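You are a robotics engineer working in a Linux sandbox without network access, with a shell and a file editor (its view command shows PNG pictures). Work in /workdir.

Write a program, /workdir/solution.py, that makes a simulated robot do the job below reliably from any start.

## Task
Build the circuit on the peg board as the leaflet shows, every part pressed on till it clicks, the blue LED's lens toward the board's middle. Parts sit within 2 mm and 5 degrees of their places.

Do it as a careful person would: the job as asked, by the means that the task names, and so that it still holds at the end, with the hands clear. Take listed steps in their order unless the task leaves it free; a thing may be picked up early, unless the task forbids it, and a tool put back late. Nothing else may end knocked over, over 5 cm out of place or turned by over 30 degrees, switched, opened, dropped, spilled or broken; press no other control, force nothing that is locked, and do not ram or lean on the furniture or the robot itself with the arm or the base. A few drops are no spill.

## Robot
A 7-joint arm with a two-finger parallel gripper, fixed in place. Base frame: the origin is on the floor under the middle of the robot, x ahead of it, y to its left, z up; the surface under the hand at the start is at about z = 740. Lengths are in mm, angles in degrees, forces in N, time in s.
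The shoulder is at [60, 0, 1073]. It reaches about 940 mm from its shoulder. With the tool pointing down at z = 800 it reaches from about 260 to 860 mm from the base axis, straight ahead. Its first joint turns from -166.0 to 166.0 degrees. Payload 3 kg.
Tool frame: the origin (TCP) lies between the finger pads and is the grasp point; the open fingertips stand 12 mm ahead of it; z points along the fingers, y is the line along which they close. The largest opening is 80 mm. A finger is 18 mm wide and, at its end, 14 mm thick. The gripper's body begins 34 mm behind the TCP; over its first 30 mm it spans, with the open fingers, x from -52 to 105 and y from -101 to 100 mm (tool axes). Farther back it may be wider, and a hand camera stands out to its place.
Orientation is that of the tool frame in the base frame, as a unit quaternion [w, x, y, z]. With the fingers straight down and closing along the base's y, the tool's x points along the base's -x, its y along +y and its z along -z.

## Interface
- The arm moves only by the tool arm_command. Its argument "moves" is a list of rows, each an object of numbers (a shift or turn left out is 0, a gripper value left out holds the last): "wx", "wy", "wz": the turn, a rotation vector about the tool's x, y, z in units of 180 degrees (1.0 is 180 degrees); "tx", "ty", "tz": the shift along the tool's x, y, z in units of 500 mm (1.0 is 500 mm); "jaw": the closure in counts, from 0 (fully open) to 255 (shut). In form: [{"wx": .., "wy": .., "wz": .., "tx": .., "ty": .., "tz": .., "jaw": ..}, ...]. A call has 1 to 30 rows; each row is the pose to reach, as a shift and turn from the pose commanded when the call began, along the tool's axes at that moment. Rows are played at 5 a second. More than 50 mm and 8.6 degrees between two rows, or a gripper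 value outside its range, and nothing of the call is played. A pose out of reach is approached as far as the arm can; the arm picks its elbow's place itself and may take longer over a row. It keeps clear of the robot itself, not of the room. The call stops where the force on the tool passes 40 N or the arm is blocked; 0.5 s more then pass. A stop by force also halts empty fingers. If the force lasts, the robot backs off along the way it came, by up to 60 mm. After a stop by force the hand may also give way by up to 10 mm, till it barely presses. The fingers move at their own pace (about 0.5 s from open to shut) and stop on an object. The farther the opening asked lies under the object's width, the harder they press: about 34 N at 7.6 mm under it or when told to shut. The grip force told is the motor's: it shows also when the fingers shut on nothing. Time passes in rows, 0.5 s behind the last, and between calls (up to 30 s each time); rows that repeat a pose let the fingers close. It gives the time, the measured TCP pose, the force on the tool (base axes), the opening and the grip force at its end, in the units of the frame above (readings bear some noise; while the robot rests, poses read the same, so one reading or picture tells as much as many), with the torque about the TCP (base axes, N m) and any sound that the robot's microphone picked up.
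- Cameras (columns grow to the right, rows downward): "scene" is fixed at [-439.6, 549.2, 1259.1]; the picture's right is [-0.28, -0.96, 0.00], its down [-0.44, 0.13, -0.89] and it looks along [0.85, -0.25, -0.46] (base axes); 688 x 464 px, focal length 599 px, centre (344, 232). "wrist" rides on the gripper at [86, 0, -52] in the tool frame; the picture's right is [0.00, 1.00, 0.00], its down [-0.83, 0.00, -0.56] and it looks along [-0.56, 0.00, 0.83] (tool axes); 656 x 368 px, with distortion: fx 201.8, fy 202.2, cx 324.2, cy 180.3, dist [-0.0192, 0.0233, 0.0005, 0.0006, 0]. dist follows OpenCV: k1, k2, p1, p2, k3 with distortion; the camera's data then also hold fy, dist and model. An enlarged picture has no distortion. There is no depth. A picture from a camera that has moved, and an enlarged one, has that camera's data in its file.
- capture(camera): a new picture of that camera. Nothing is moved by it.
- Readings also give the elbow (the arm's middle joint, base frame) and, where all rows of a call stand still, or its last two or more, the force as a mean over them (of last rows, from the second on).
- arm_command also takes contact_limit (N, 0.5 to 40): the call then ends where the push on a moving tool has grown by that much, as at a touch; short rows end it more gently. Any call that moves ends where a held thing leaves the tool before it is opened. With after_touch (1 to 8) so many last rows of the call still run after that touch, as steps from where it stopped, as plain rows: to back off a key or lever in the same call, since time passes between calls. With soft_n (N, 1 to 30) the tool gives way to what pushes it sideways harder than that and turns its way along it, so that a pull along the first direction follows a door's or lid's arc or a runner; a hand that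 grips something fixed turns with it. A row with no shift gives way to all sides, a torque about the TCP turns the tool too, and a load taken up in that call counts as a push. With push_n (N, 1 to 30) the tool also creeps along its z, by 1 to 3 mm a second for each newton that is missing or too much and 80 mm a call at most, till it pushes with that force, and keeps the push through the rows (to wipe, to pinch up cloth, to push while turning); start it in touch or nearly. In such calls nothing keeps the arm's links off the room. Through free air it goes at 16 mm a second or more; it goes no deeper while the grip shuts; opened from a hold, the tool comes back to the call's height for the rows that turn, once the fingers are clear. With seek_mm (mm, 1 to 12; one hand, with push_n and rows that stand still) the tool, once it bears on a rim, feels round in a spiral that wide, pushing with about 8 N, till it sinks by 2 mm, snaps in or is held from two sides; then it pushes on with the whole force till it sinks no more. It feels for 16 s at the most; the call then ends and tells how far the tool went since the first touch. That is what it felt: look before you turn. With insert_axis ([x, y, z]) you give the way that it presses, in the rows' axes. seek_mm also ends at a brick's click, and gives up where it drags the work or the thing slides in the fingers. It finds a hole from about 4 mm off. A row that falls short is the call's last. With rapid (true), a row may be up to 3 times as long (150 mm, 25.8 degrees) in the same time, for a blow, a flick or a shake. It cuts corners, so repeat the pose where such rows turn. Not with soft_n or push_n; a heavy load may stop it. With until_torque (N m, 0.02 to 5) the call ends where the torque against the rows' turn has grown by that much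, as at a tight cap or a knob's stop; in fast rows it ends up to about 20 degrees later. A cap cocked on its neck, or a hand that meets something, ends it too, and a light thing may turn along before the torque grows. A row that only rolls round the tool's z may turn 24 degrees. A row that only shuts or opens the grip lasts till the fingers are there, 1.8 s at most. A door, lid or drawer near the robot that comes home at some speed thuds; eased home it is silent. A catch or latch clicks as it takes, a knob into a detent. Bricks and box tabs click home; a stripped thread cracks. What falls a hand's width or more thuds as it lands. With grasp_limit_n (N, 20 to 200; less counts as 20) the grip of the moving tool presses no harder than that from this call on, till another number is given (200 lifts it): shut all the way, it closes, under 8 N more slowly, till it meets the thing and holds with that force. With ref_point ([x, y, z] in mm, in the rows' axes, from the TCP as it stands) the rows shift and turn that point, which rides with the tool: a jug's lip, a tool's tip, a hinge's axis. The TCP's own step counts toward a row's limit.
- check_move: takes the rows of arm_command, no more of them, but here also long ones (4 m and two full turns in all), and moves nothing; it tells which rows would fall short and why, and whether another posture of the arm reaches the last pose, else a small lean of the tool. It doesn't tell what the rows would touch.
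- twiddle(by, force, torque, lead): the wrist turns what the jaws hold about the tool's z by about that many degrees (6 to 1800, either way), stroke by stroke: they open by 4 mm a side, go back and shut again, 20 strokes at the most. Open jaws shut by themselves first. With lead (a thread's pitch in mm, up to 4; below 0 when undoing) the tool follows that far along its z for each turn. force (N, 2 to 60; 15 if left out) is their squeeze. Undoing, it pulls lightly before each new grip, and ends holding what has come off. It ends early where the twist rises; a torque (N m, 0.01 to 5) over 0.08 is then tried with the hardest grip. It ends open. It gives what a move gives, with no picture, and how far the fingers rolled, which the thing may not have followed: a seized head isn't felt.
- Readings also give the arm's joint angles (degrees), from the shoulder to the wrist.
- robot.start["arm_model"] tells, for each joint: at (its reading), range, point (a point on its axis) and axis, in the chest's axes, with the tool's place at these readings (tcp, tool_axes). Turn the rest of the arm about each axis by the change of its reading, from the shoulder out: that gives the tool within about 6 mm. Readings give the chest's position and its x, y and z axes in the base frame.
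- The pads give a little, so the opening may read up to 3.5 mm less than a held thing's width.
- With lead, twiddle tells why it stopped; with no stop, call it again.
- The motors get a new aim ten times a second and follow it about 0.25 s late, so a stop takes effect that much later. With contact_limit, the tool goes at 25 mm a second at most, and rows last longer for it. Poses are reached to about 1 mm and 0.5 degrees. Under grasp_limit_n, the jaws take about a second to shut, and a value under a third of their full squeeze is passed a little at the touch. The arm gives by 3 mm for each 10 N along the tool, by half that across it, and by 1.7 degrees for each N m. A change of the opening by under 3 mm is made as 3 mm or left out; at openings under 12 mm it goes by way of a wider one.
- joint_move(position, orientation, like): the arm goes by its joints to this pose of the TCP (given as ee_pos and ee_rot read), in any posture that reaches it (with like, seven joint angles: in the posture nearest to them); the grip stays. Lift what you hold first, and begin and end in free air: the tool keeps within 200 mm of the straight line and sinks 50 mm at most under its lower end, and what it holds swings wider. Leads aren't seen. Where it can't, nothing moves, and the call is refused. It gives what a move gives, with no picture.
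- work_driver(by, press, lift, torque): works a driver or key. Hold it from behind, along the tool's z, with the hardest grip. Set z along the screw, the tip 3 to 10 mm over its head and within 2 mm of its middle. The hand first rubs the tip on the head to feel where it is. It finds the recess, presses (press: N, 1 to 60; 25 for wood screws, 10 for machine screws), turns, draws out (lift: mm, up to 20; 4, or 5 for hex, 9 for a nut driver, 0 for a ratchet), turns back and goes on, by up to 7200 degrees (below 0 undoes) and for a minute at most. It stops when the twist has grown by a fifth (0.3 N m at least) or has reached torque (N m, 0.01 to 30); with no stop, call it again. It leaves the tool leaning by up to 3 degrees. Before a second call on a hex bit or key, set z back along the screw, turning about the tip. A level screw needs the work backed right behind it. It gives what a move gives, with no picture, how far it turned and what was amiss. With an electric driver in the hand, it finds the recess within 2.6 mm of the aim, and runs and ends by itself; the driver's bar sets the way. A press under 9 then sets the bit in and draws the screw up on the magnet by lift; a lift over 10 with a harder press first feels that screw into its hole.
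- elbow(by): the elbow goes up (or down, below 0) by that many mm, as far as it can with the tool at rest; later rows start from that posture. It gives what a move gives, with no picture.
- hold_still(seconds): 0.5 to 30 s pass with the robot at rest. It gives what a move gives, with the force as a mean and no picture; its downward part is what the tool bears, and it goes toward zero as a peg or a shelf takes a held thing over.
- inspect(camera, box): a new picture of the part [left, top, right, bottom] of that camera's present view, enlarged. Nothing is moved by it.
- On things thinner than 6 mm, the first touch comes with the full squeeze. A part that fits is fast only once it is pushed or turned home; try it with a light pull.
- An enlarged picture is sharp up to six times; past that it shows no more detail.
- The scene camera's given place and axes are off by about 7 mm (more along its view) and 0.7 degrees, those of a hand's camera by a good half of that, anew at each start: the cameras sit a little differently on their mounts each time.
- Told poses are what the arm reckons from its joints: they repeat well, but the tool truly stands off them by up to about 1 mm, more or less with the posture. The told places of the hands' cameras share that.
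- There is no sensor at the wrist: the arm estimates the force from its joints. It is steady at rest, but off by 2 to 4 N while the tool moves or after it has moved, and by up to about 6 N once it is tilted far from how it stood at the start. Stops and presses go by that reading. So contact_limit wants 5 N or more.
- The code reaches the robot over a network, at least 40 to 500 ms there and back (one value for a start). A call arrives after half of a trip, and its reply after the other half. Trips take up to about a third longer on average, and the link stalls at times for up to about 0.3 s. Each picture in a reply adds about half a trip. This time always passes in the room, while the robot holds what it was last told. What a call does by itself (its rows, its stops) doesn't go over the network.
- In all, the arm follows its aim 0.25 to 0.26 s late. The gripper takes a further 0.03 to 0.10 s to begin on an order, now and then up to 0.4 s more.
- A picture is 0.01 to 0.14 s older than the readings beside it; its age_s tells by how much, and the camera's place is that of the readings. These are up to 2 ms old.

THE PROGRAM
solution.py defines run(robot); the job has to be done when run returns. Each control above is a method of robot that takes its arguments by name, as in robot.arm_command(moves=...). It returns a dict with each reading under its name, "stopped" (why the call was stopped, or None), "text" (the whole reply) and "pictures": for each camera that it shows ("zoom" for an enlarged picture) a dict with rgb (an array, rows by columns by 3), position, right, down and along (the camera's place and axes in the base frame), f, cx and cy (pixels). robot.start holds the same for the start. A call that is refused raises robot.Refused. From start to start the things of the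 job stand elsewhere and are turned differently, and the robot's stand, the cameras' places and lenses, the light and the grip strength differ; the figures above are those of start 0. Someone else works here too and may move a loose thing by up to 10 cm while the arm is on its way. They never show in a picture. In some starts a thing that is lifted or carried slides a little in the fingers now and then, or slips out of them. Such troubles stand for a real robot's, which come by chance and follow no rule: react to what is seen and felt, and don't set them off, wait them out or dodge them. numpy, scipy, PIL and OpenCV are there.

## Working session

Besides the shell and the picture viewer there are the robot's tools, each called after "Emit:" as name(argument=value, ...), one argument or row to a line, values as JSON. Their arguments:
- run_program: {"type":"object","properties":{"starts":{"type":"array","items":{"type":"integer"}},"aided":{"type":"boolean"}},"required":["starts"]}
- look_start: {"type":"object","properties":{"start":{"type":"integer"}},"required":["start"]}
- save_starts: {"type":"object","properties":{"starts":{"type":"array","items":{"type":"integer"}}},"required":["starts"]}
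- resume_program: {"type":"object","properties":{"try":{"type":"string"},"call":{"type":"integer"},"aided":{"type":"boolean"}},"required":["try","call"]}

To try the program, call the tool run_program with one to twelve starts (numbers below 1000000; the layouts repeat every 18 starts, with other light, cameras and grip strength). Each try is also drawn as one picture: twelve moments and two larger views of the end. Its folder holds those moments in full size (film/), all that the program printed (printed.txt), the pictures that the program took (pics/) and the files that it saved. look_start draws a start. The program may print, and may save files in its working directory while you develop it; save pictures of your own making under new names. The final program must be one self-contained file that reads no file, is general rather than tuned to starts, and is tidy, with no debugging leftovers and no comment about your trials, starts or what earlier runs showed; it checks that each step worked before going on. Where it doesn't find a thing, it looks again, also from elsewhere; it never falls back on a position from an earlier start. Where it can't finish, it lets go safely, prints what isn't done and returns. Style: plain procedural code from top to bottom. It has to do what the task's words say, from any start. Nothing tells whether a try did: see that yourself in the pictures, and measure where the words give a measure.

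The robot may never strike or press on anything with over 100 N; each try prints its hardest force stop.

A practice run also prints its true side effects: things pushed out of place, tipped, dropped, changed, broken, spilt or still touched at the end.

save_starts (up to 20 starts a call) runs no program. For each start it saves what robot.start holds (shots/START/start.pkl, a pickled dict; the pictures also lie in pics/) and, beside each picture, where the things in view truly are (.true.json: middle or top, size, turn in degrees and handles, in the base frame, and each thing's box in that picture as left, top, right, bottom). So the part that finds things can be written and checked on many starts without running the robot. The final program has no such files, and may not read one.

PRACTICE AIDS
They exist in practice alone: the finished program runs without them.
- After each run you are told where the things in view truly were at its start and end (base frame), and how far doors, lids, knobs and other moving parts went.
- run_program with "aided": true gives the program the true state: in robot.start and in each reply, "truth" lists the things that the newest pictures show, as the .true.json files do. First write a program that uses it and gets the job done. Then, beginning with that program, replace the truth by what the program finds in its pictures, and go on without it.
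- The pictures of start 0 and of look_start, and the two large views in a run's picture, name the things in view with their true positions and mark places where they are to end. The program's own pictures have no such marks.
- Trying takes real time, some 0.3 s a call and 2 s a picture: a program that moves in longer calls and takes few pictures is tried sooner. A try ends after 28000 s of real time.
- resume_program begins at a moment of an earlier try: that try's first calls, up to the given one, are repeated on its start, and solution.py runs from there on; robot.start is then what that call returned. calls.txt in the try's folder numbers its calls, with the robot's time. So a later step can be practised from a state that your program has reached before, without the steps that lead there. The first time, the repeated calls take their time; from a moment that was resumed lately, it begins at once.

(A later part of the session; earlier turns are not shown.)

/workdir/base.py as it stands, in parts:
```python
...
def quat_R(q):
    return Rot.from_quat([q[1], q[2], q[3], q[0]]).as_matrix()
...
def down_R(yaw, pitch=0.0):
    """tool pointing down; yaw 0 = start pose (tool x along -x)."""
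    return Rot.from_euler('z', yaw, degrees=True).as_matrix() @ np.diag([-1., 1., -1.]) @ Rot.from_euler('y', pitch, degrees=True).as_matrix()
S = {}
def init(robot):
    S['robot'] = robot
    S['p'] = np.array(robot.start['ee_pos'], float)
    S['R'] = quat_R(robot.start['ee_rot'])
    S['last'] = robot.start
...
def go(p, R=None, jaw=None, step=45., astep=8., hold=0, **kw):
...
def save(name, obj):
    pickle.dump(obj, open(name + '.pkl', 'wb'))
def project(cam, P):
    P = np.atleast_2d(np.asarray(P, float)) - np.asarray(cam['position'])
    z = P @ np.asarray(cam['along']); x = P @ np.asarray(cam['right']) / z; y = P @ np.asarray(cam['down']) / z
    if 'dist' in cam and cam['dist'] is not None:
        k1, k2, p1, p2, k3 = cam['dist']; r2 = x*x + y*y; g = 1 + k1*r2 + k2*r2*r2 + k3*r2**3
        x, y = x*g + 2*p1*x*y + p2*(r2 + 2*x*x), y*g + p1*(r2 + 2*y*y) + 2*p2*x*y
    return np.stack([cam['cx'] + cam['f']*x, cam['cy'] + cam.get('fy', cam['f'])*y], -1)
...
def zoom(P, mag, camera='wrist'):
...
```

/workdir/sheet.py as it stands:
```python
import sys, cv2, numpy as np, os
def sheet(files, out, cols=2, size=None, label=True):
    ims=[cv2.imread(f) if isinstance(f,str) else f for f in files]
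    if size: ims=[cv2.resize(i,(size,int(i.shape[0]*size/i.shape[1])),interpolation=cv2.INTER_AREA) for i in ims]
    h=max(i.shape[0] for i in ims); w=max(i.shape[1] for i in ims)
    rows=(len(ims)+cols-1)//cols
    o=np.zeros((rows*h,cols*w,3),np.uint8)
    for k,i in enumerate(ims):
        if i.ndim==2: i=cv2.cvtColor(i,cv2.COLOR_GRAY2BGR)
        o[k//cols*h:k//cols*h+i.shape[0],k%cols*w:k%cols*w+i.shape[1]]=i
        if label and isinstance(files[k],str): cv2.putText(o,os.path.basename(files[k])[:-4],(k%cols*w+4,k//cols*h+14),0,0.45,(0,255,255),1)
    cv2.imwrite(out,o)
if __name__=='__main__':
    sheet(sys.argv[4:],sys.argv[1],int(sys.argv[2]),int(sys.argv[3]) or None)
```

View /workdir/view/a.png

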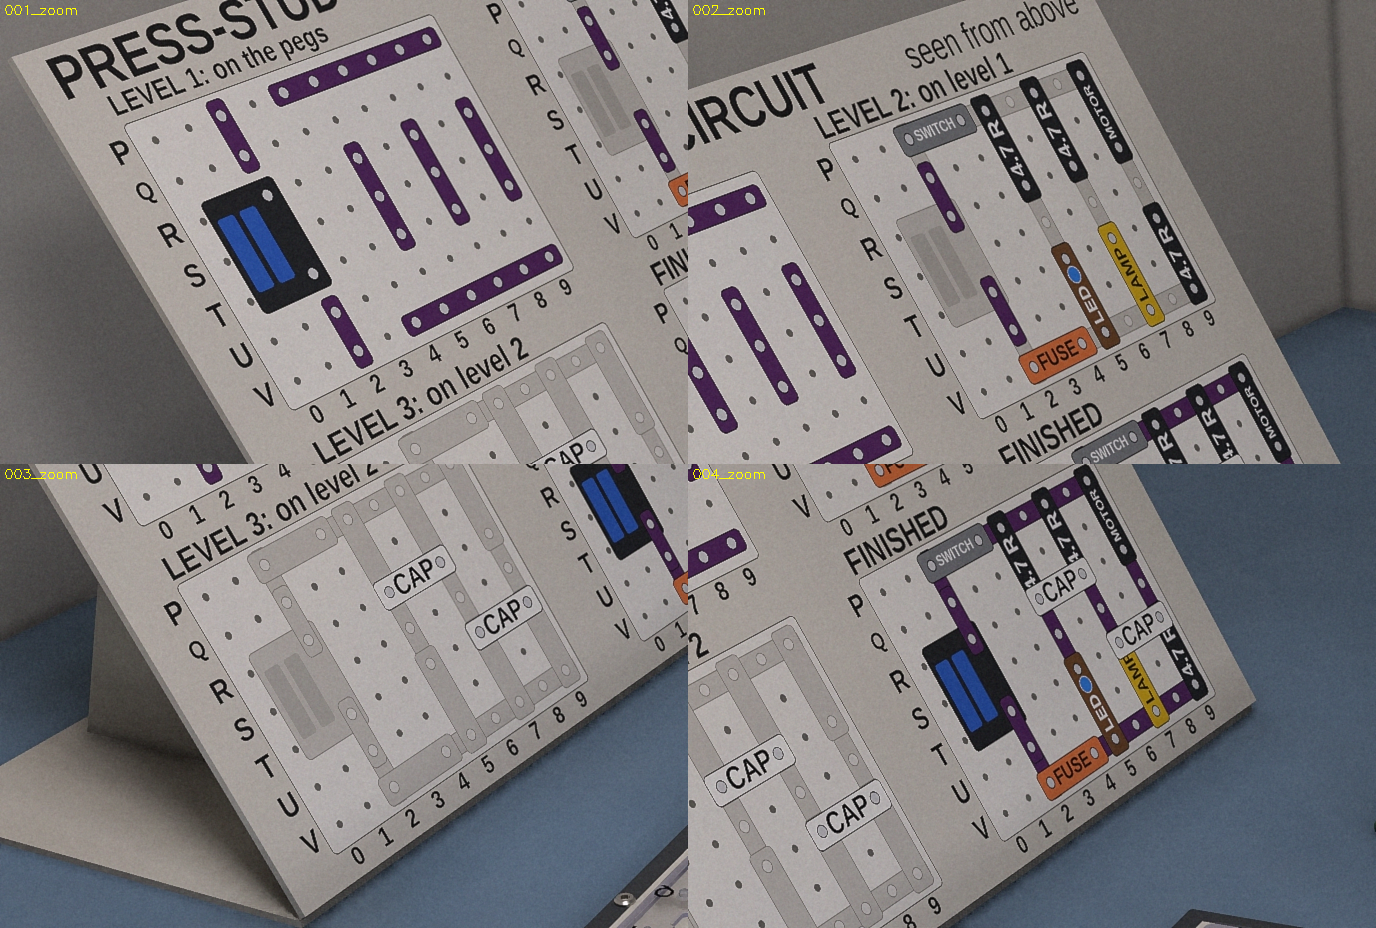

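View /workdir/view/b.png

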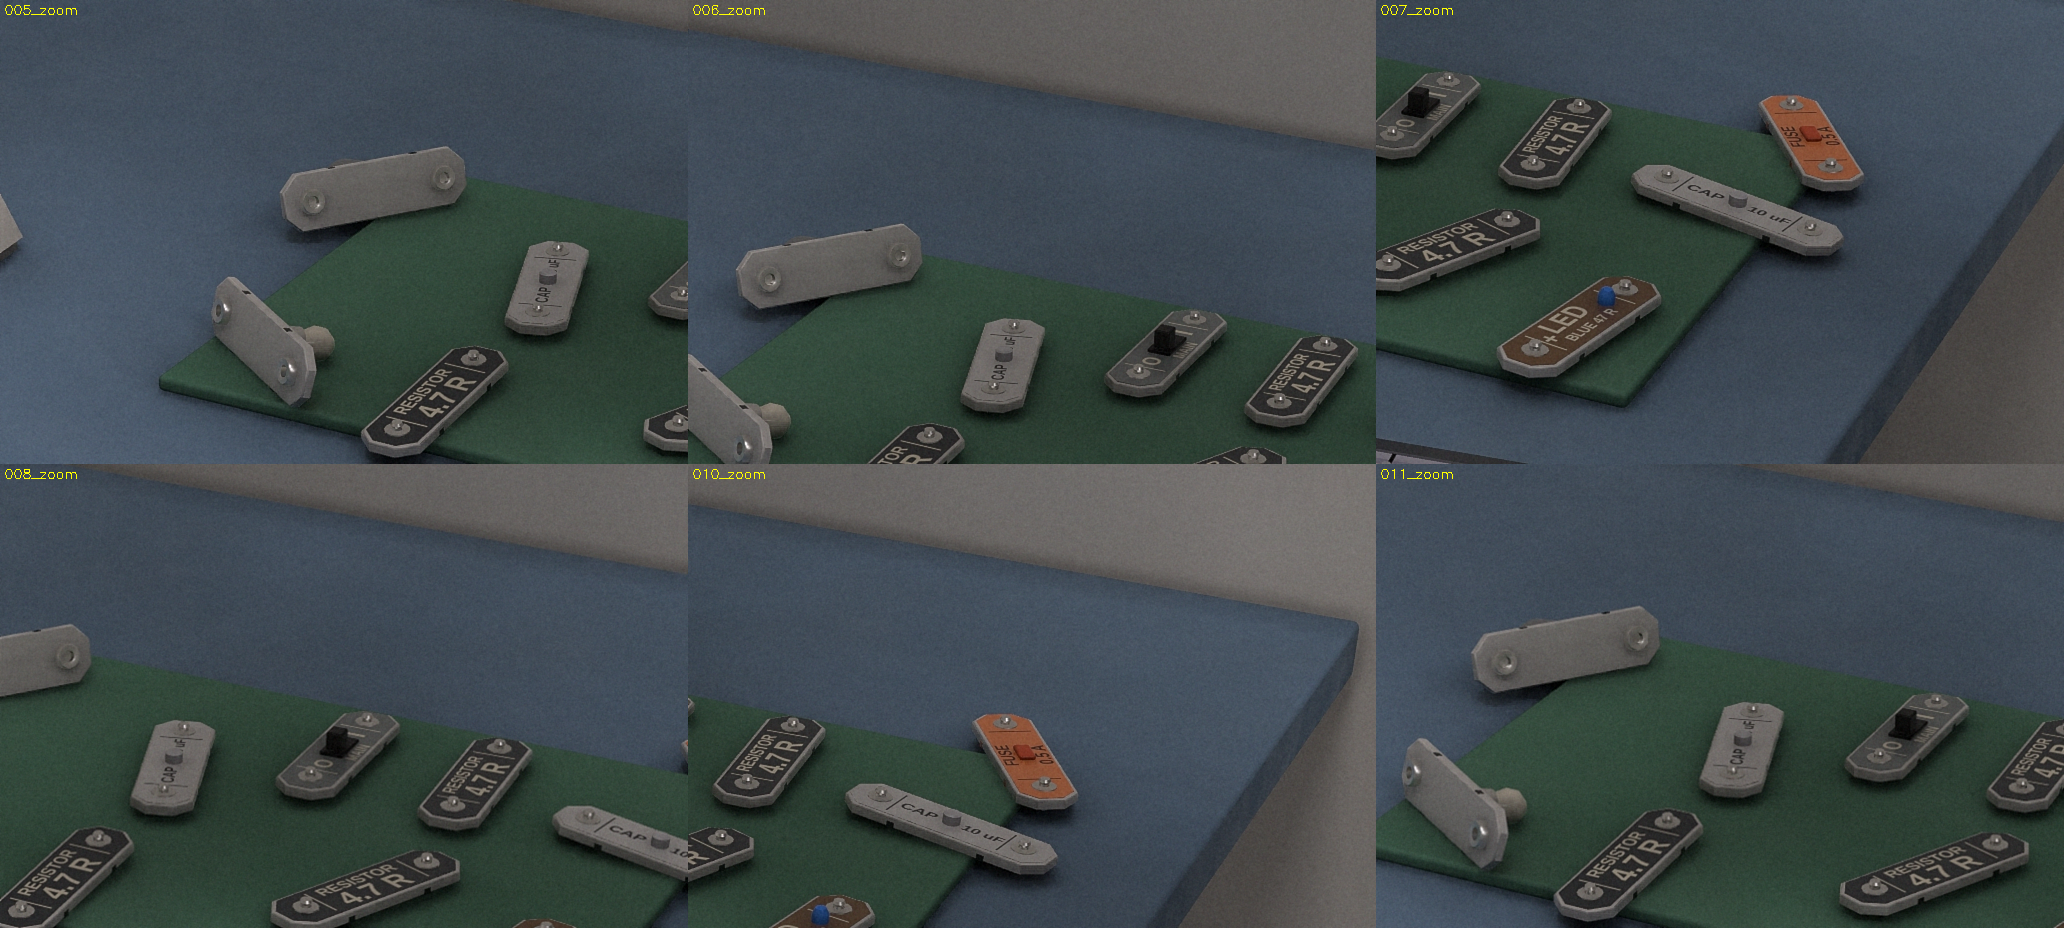

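View /workdir/view/c.png

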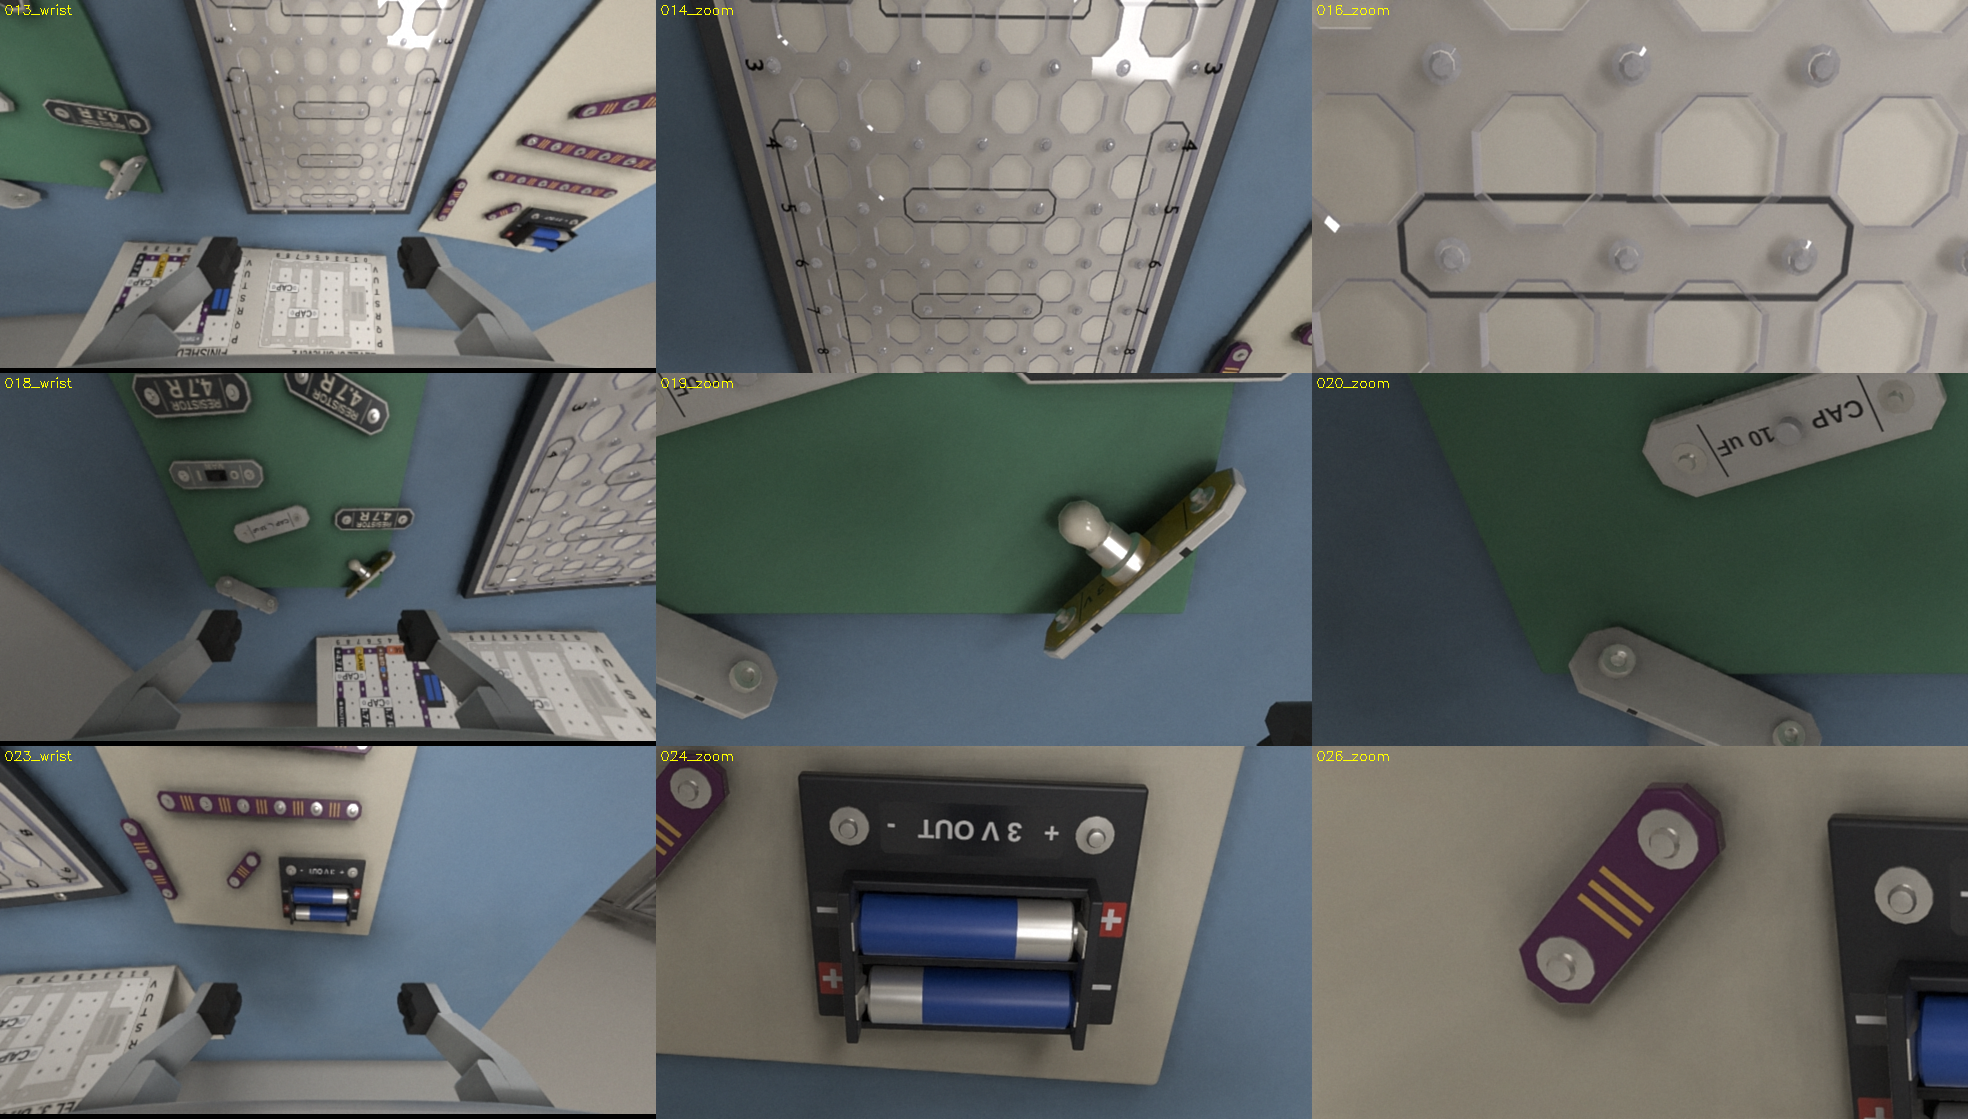

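```bash
cd /workdir; cat >> base.py <<'EOF'
LOG = []
def shot(tag, P=None, mag=None):
    if mag is None: pic = S['robot'].capture(camera='wrist')['pictures']['wrist']
    else: pic = zoom(P, mag)
    LOG.append(dict(tag=tag, pic=pic, ee_pos=S['last']['ee_pos'], ee_rot=S['last']['ee_rot'], q=S['last']['joint angles'], cmd=(S['p'].copy(), S['R'].copy())))
    return pic
def aim(P, dist, yaw, pitch):
    """put the wrist camera at dist from P, looking at it"""
    R = down_R(yaw, pitch)
    cam = np.asarray(P, float) - dist * (R @ np.array([-0.562, 0, 0.827]))
    return go(cam - R @ np.array([86., 0, -52]), R, hold=2)
EOF
cat base.py > solution.py; cat >> solution.py <<'EOF'

def run(robot):
    init(robot)
    B = np.array([408, 313, 755.])
    for yaw, pitch, d in [(54, 34, 330), (54, 0, 300), (0, 0, 300), (-45, 0, 300), (-45, 34, 300), (100, 0, 300), (144, 0, 300), (144, 34, 300), (200, 10, 300), (54, 50, 300), (54, -10, 300)]:
        r = aim(B, d, yaw, pitch)
        print(r['stopped'], r['ee_pos'], r['joint angles'])
        shot('board', B, 2)
    ex = np.array([np.cos(np.radians(54)), np.sin(np.radians(54)), 0]); ey = np.array([-ex[1], ex[0], 0])
    for a in (-100, 0, 100):
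        for b in (-50, 50):
            P = B + a * ex + b * ey
            aim(P, 200, 54, 34); shot('tile', P, 3.6)
    for P in (B - 140 * ex - 95 * ey, B - 140 * ex + 95 * ey):
        aim(P, 170, 54, -5); shot('corner', P, 6)
    for name, P, yaw in [('bat', [268,640,755], 43), ('six', [249,557,753], 43), ('three', [195,484,753], 62), ('two', [147,409,753], 116), ('switch', [675,68,753], 46),
                         ('fuse', [617,-61,750], 77), ('res', [565,103,753], 22), ('led', [500,75,753], 30), ('cap', [680,140,753], 60), ('lamp', [652,235,755], 45), ('motor', [757,147,755], 20)]:
        mag = 2.6 if name == 'six' else 3.2 if name in('bat',) else 4.5
        for dy, pitch in [(0, 34), (0, -8), (90, -8)]:
            go(S['p'] + [0, 0, max(0, 850 - S['p'][2])])
            r = aim(P, 180, yaw + dy, pitch)
            print(name, r['stopped'], r['ee_pos'])
            shot(name, P, mag)
    save('log', LOG)
EOF
```

```text
(no output)
```

Emit:
run_program(
  starts=[0],
)

```text
start 0: the program ran to its end; ended at 245 s after 137 calls; force stops 0; side effects: none; picture: runs/005_start0/film.png
truly, at the start (base frame, mm): peg board middle [408.0, 313.0, 750.0], turned 54.0 degrees; battery block middle [268.0, 640.0, 757.0], turned -47.0 degrees; six-stud link middle [249.0, 557.0, 751.0], turned -47.0 degrees; six-stud link middle [217.0, 529.0, 751.0], turned -49.0 degrees; three-stud link middle [356.0, 514.0, 751.0], turned -131.0 degrees; three-stud link middle [195.0, 484.0, 751.0], turned 152.0 degrees; three-stud link middle [117.0, 513.0, 751.0], turned -50.0 degrees; two-stud link middle [147.0, 409.0, 751.0], turned -154.0 degrees; two-stud link middle [85.0, 495.0, 751.0], turned 140.0 degrees; two-stud link middle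 [120.0, 443.0, 751.0], turned 32.0 degrees; two-stud link middle [304.0, 575.0, 751.0], turned -1.0 degrees; slide switch module middle [675.0, 68.0, 751.0], turned -44.0 degrees; fuse module middle [617.0, -61.0, 748.0], turned -13.0 degrees; resistor module middle [565.0, 103.0, 751.0], turned -68.0 degrees; resistor module middle [637.0, 31.0, 751.0], turned -41.0 degrees; resistor module middle [604.0, 198.0, 749.0], turned -46.0 degrees
truly, at the end (base frame, mm): peg board middle [408.0, 313.0, 750.0], turned 54.0 degrees; battery block middle [268.0, 640.0, 757.0], turned -47.0 degrees; six-stud link middle [249.0, 557.0, 751.0], turned -47.0 degrees; six-stud link middle [217.0, 529.0, 751.0], turned -49.0 degrees; three-stud link middle [356.0, 514.0, 751.0], turned -131.0 degrees; three-stud link middle [195.0, 484.0, 751.0], turned 152.0 degrees; three-stud link middle [117.0, 513.0, 751.0], turned -50.0 degrees; two-stud link middle [147.0, 409.0, 751.0], turned -154.0 degrees; two-stud link middle [85.0, 495.0, 751.0], turned 140.0 degrees; two-stud link middle [120.0, 443.0, 751.0], turned 32.0 degrees; two-stud link middle [304.0, 575.0, 751.0], turned -1.0 degrees; slide switch module middle [675.0, 68.0, 751.0], turned -44.0 degrees; fuse module middle [617.0, -61.0, 748.0], turned -13.0 degrees; resistor module middle [565.0, 103.0, 751.0], turned -68.0 degrees; resistor module middle [637.0, 31.0, 751.0], turned -41.0 degrees; resistor module middle [604.0, 198.0, 749.0], turned -46.0 degrees
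None [432.0, 346.0, 993.4] [37.4, 18.8, 8.4, 103.2, -7.0, 92.1, -6.0]
None [359.1, 245.9, 951.4] [34.2, -16.6, 5.5, 156.4, 2.5, 40.2, -16.6]
None [324.8, 312.9, 951.1] [30.6, -13.2, 19.9, 152.4, 6.5, 40.2, 45.0]
None [349.4, 371.0, 951.1] [25.8, -3.0, 26.3, 141.5, 2.0, 41.1, 95.6]
None [437.5, 283.4, 964.3] [15.5, 2.4, 11.1, 133.3, 36.5, 61.7, 48.9]
None [422.3, 231.9, 950.9] [19.8, -9.3, 13.1, 148.8, 3.2, 40.4, -69.8]
None [474.9, 264.1, 950.7] [21.2, 0.7, 11.2, 137.3, -0.1, 42.3, -111.3]
None [374.7, 336.9, 963.8] [30.2, -3.3, 26.5, 141.1, -42.7, 52.4, -57.5]
None [451.9, 328.9, 962.7] [27.7, -0.8, 12.7, 140.0, -6.3, 31.4, -154.4]
None [465.1, 391.8, 944.4] [45.6, 45.3, 1.4, 70.5, -7.0, 114.2, -7.0]
None [339.8, 219.9, 934.4] [40.3, -23.2, -2.9, 169.3, 3.8, 24.1, -19.8]
bat None [296.1, 652.1, 843.2]
bat None [245.1, 605.1, 846.7]
bat None [285.5, 603.2, 847.8]
six None [277.3, 570.2, 840.2]
six None [226.9, 521.5, 843.7]
six None [267.4, 520.5, 844.4]
three None [213.1, 504.8, 838.3]
three None [180.3, 442.5, 842.0]
three None [219.2, 454.9, 842.0]
two None [127.6, 429.7, 835.7]
two None [159.0, 367.3, 840.6]
two None [172.0, 405.1, 840.8]
switch None [704.6, 85.2, 838.4]
switch None [656.8, 33.9, 842.3]
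switch None [696.8, 35.0, 842.7]
fuse None [628.4, -34.2, 832.9]
fuse None [613.0, -102.8, 835.9]
fuse None [647.1, -81.1, 836.9]
res None [604.8, 105.4, 837.6]
res None [540.0, 78.5, 841.2]
res None [577.0, 62.6, 841.5]
led None [537.2, 82.1, 836.4]
led None [477.0, 46.3, 840.1]
led None [515.6, 36.3, 840.2]
cap None [701.5, 163.2, 839.7]
cap None [666.9, 102.0, 843.5]
cap None [706.0, 112.2, 844.4]
lamp None [682.2, 251.3, 843.3]
lamp None [632.5, 201.3, 847.0]
lamp None [672.9, 201.7, 847.8]
motor None [760.9, 164.5, 844.5]
motor None [718.2, 109.1, 836.0]
motor None [757.8, 114.0, 837.3]
```

```bash
cd /workdir; ls runs/005_start0; cat > an1.py <<'EOF'
from base import *
from sheet import sheet
L=pickle.load(open('runs/005_start0/log.pkl','rb'))
np.set_printoptions(precision=2,suppress=True,linewidth=200)
for e in L[:24]:
    p=e['pic']; R=quat_R(e['ee_rot']); Rc=np.stack([p['right'],p['down'],p['along']],1)
    print(e['tag'], R.T@(p['position']-np.array(e['ee_pos'])), Rot.from_matrix(R.T@Rc).as_euler('zyx',degrees=True), np.array(e['ee_pos'])-e['cmd'][0], Rot.from_matrix(e['cmd'][1].T@R).as_rotvec(degrees=True), p['f'],p['cx'],p['cy'],p['age_s'])
im=[e['pic']['rgb'][:,:,::-1] for e in L]
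sheet(im[:6]+im[11:13]+im[17:18],'view/a.png',3)
sheet(im[19:22]+im[31:37],'view/b.png',3)
sheet(im[40:43]+im[46:52],'view/c.png',3)
EOF
python3 an1.py
```

```text
calls.txt
film
film.png
log.pkl
pics
printed.txt
solution.py
board [ 86.45  -0.18 -52.9 ] [ 90.06 -34.21   0.01] [-0.14 -0.23 -0.36] [-0.07  0.   -0.12] 402.5 328.8 187.2 0.039
board [ 85.59  -0.13 -52.95] [ 90.12 -34.15   0.03] [-0.35 -0.28  0.3 ] [-0.05  0.1  -0.26] 402.5 330.7 187.2 0.048
board [ 85.89   0.66 -53.15] [ 90.08 -34.17  -0.02] [-0.6 -0.1  0. ] [ 0.23 -0.23 -0.11] 402.5 328.8 187.2 0.034
board [ 86.52   0.83 -52.73] [ 89.98 -34.29   0.03] [-0.19 -0.41  0.  ] [-0.11  0.04  0.03] 402.5 328.8 187.2 0.037
board [ 86.9    0.59 -52.49] [ 90.07 -34.24  -0.03] [ 0.38 -0.48  0.54] [ 0.02 -0.01 -0.12] 402.5 328.8 189.1 0.03
board [ 85.91  -0.76 -52.99] [ 90.03 -34.21  -0.06] [-0.04  0.25 -0.2 ] [-0.09  0.07  0.02] 402.5 328.8 187.2 0.044
board [ 86.43  -0.58 -52.91] [ 90.12 -34.27   0.03] [ 0.08 -0.35 -0.4 ] [-0.14 -0.07  0.11] 402.5 330.7 187.2 0.04
board [ 87.03  -0.49 -52.66] [ 90.12 -34.22  -0.06] [ 0.01 -0.3   0.04] [ 0.06 -0.03 -0.06] 402.5 328.8 187.2 0.033
board [ 87.35  -0.8  -52.93] [ 89.96 -34.07  -0.11] [-0.54 -0.28  0.24] [ 0.1  -0.07  0.12] 402.5 328.8 189.1 0.037
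board [ 86.71  -0.27 -53.03] [ 89.91 -34.23  -0.01] [0.01 0.22 0.07] [ 0.05  0.33 -0.13] 402.5 328.8 185.0 0.024
board [ 85.34  -0.32 -52.57] [ 90.1  -34.15   0.07] [-0.37  0.26  0.62] [ 0.18 -0.22 -0.02] 402.5 328.8 189.1 0.038
tile [ 86.25   0.06 -53.28] [ 89.95 -34.24   0.02] [-0.08 -0.7   0.02] [-0.19 -0.15  0.11] 724.7 328.9 187.6 0.05
tile [ 85.97  -0.33 -53.33] [ 90.05 -34.12   0.  ] [-0.48 -0.58  0.22] [-0.11 -0.26  0.03] 724.3 332.6 187.6 0.029
tile [ 86.31  -0.31 -53.58] [ 90.04 -34.11  -0.  ] [-0.36 -0.71 -0.08] [-0.11 -0.26  0.03] 720.5 330.9 187.6 0.027
tile [ 86.34  -0.5  -53.44] [ 90.02 -34.13  -0.01] [-0.86 -0.18 -0.08] [-0.11 -0.26  0.03] 724.3 332.6 187.6 0.049
tile [ 86.32   0.   -53.24] [ 89.98 -34.23   0.04] [-0.04 -1.01 -0.38] [-0.19 -0.15  0.11] 724.7 328.9 187.6 0.018
tile [ 86.56  -0.03 -53.2 ] [ 89.98 -34.23   0.04] [ 0.06 -0.49 -0.18] [-0.19 -0.15  0.11] 724.7 328.9 187.6 0.04
corner [ 85.79  -0.06 -52.71] [ 90.02 -34.26   0.04] [ 0.16 -0.76  0.08] [-0.02  0.23 -0.05] 1201.1 329.3 185.3 0.05
corner [ 85.82   0.16 -52.72] [ 89.99 -34.25   0.02] [-0.03 -0.64 -0.32] [-0.02  0.23 -0.05] 1201.1 329.3 185.3 0.05
bat [ 86.15   0.19 -53.44] [ 90.1  -34.2   -0.05] [ -2.32 -16.27  -0.58] [-0.   -1.44 -0.29] 643.1 292.0 150.8 0.025
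bat [ 85.63  -0.25 -52.85] [ 90.02 -34.22  -0.04] [ -2.06 -15.47  -2.11] [-0.02 -1.37 -0.2 ] 643.5 295.2 160.2 0.044
bat [ 86.49  -0.96 -52.81] [ 90.12 -34.25   0.06] [ -1.93 -15.96  -1.01] [ 1.22 -0.05 -0.43] 643.1 365.7 160.4 0.034
six [ 86.2   -0.02 -53.07] [ 90.06 -34.21  -0.01] [ -2.12 -15.17  -1.58] [ 0.23 -1.21 -0.11] 523.2 300.2 158.8 0.038
six [ 85.35   0.16 -52.8 ] [ 90.18 -34.2    0.07] [ -1.26 -16.07  -3.11] [-0.04 -1.37 -0.45] 523.2 300.2 164.0 0.05
```

View /workdir/view/a.png

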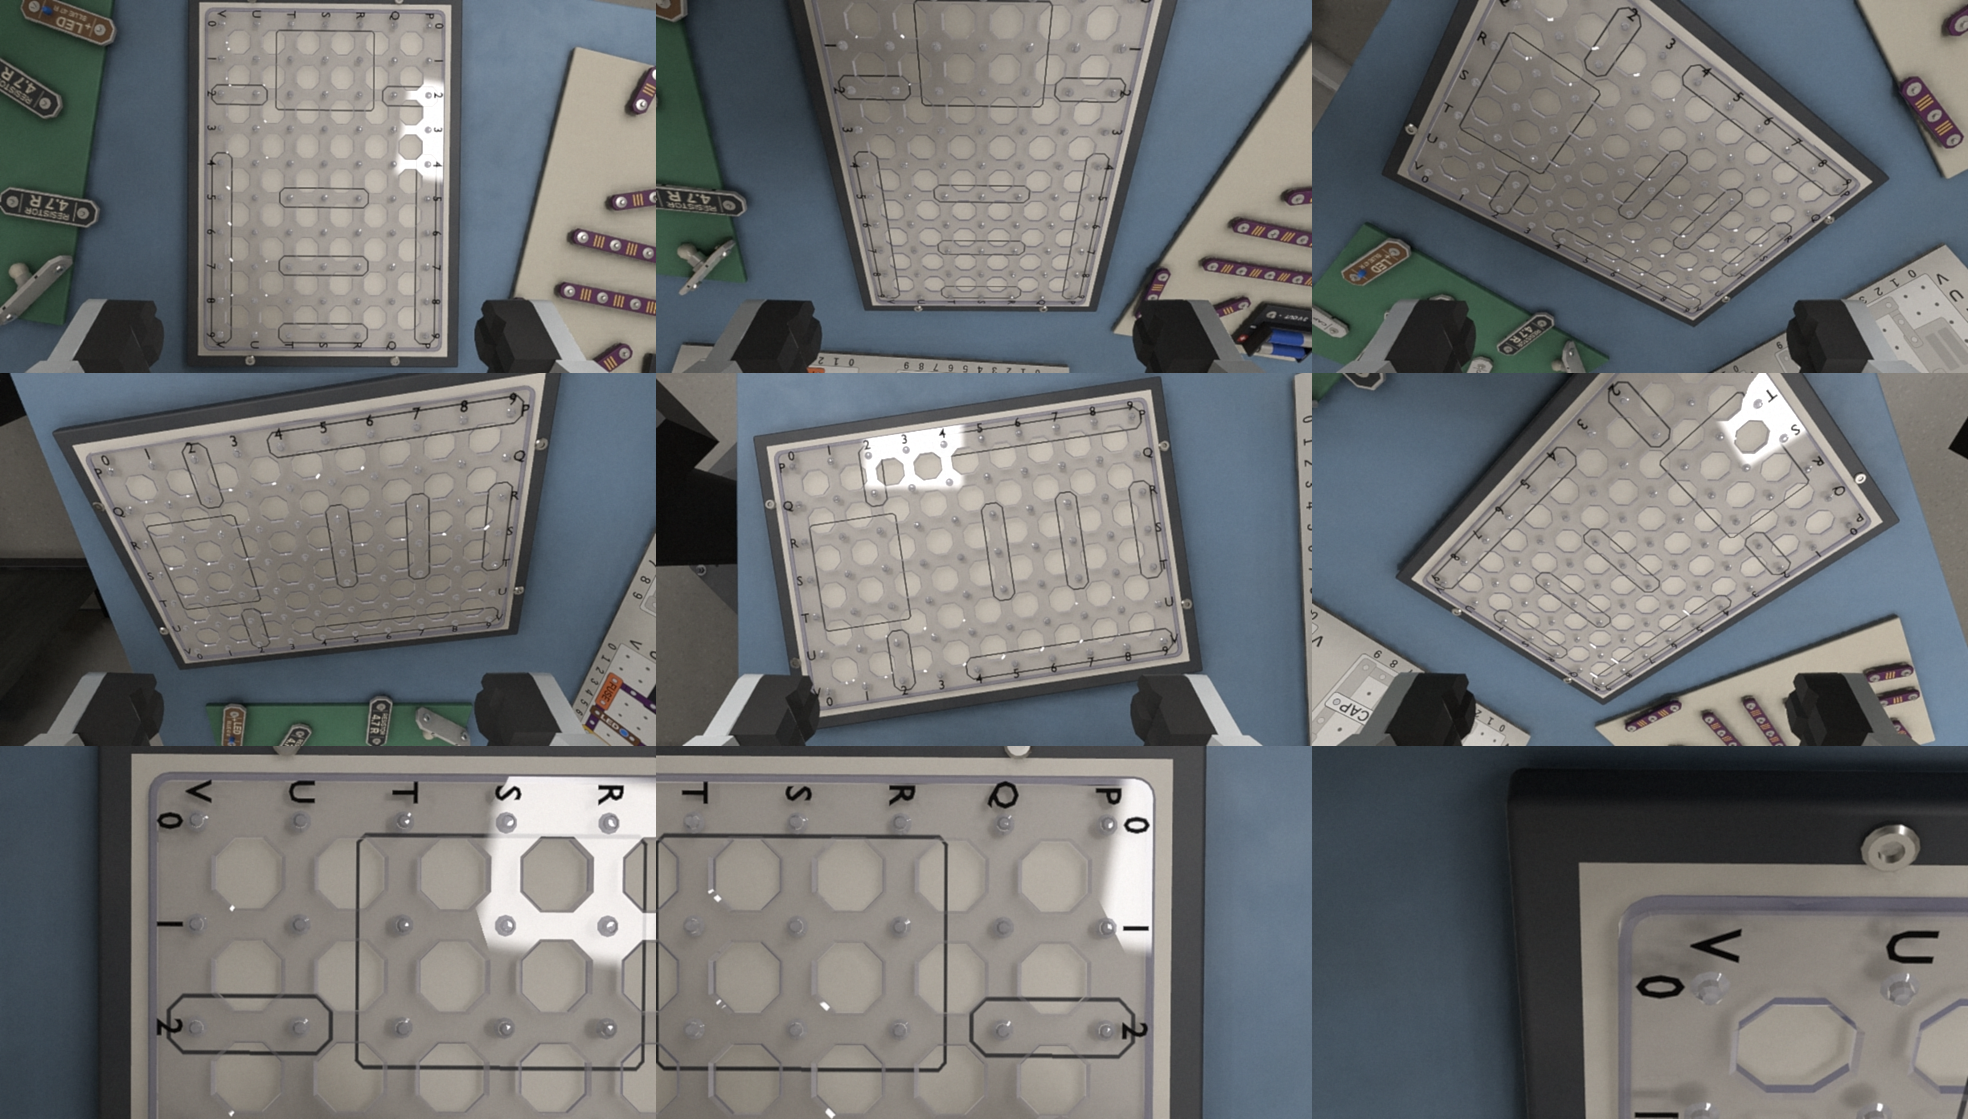

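View /workdir/view/b.png

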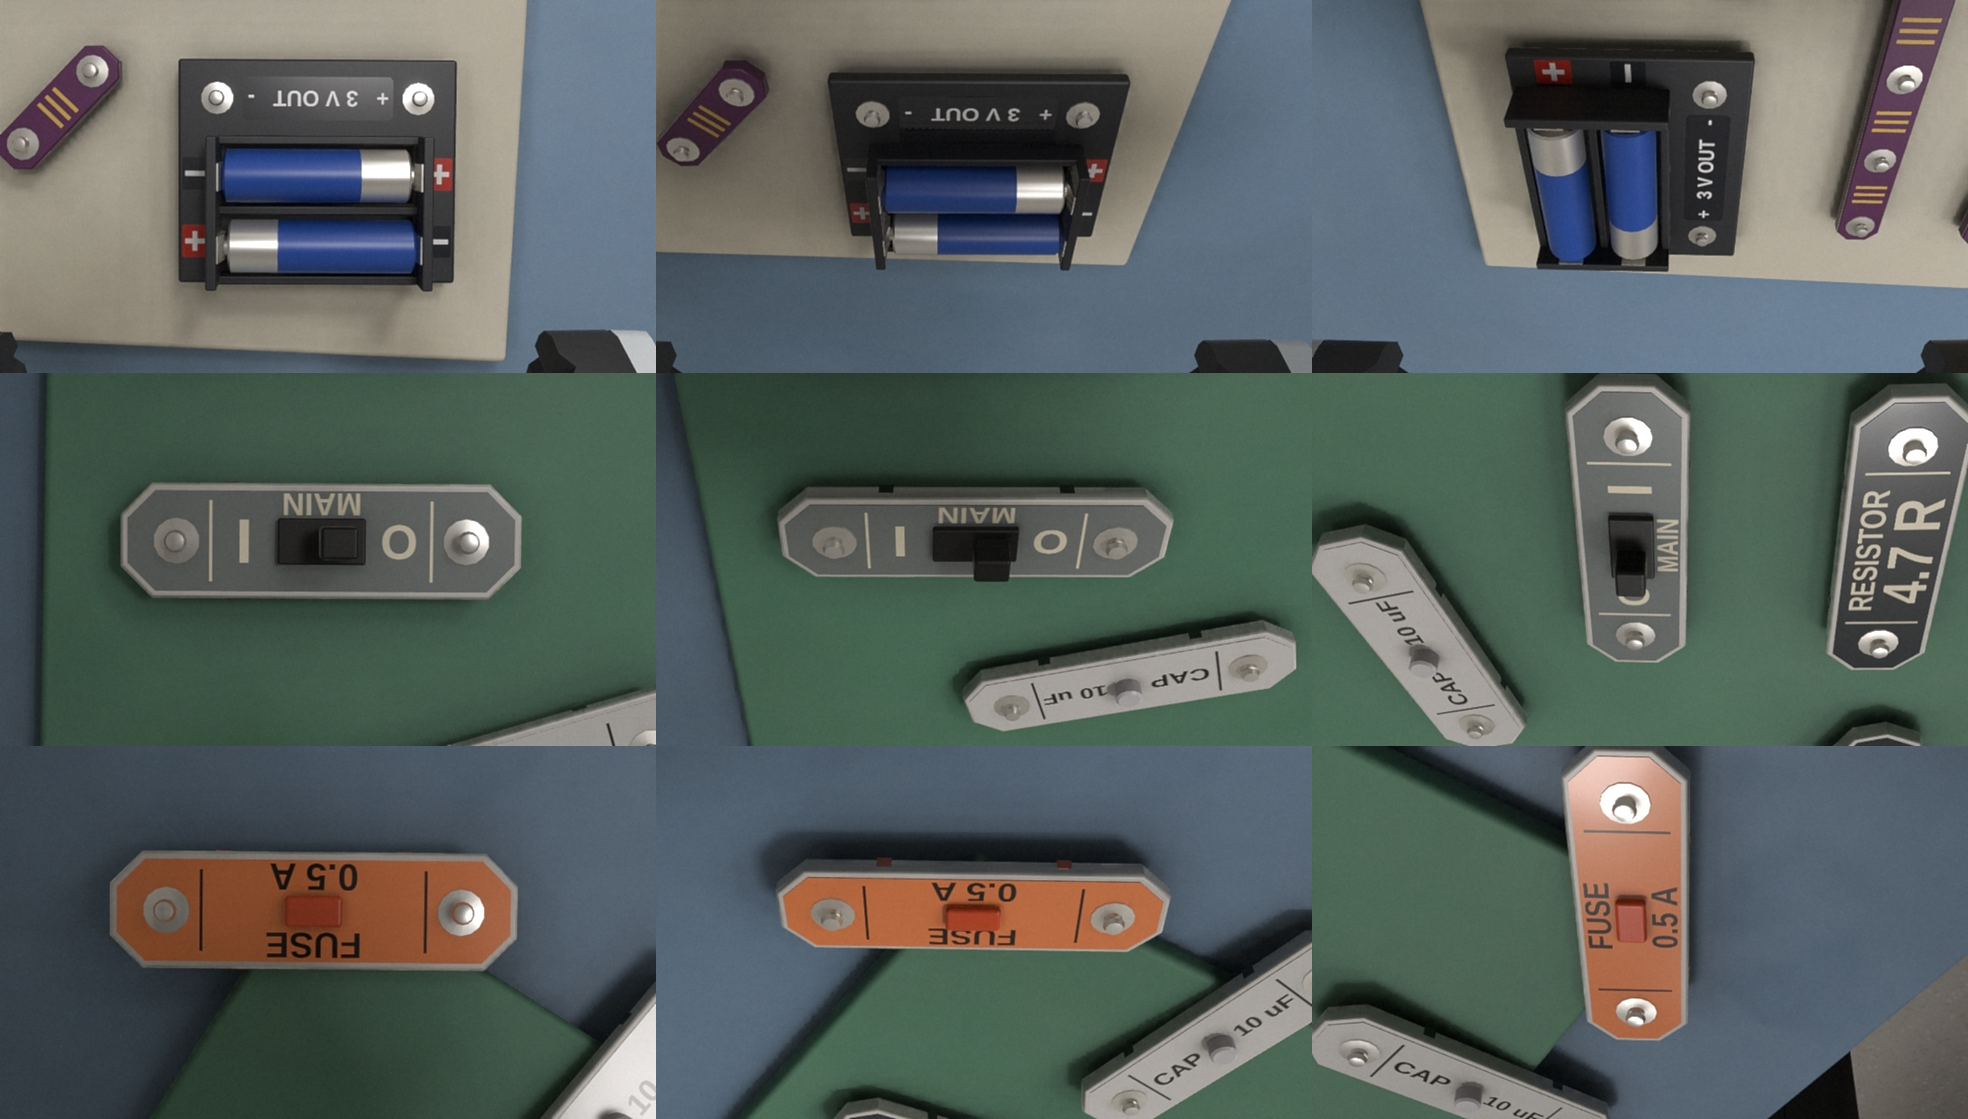

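View /workdir/view/c.png

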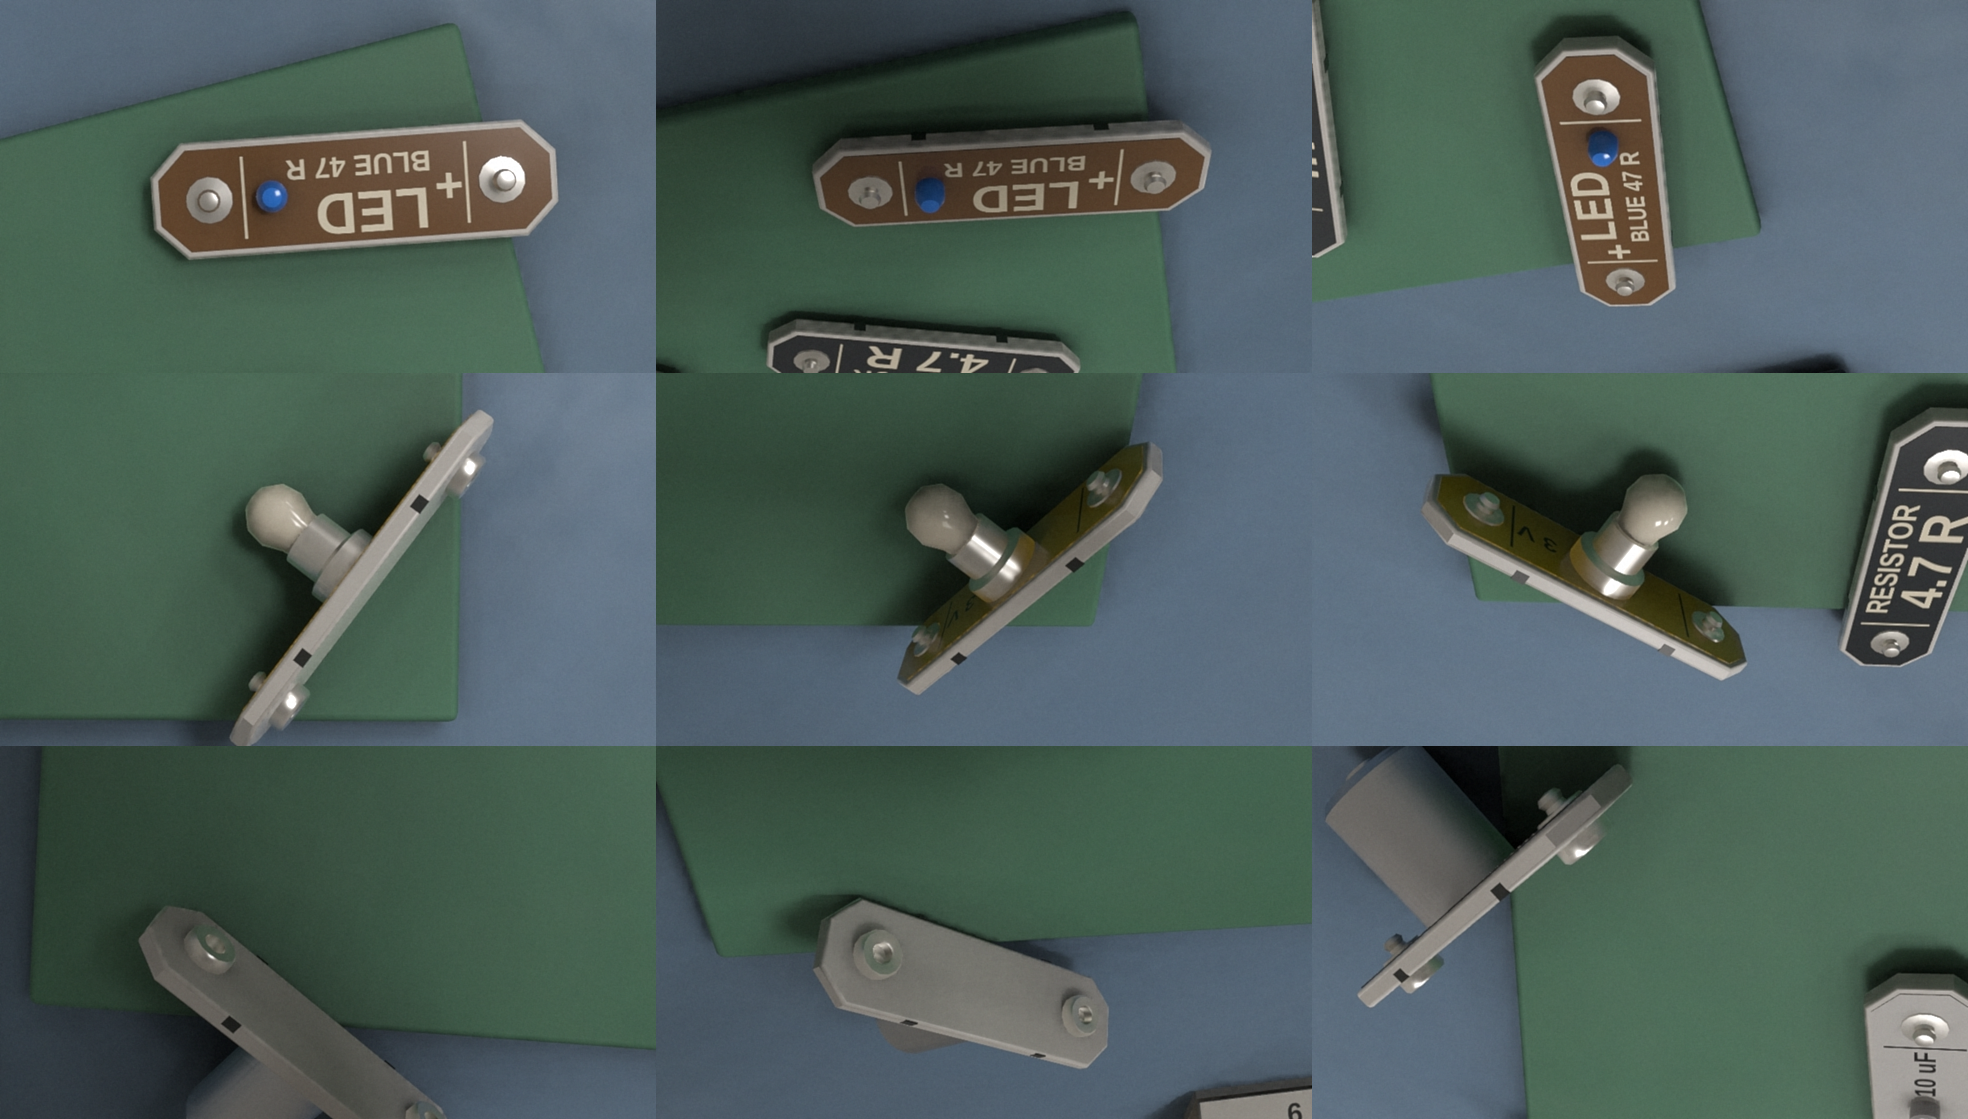

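```bash
cd /workdir; cat > an2.py <<'EOF'
from base import *
from sheet import sheet
L=pickle.load(open('runs/005_start0/log.pkl','rb'))
def ortho(pic,O,ex,ey,w,h,s):
    u,v=np.meshgrid(np.arange(int(w*s)),np.arange(int(h*s)))
    P=O+((u.ravel()/s-w/2)[:,None])*ex+((h/2-v.ravel()/s)[:,None])*ey
    uv=project(pic,P).astype(np.float32).reshape(u.shape+(2,))
    return cv2.remap(pic['rgb'],uv[...,0],uv[...,1],cv2.INTER_CUBIC)
a=np.radians(54); ex=np.array([np.cos(a),np.sin(a),0]); ey=np.array([-ex[1],ex[0],0])
o=ortho(L[4]['pic'],np.array([408,313,756.]),ex,ey,330,240,5)[:,:,::-1].copy()
for i in range(10):
    for j in range(7):
        cv2.drawMarker(o,(int(5*(165+(i-4.5)*28)),int(5*(120-(j-3)*28))),(0,0,255),cv2.MARKER_CROSS,8)
cv2.imwrite('view/a.png',o)
EOF
python3 an2.py
```

```text
(no output)
```

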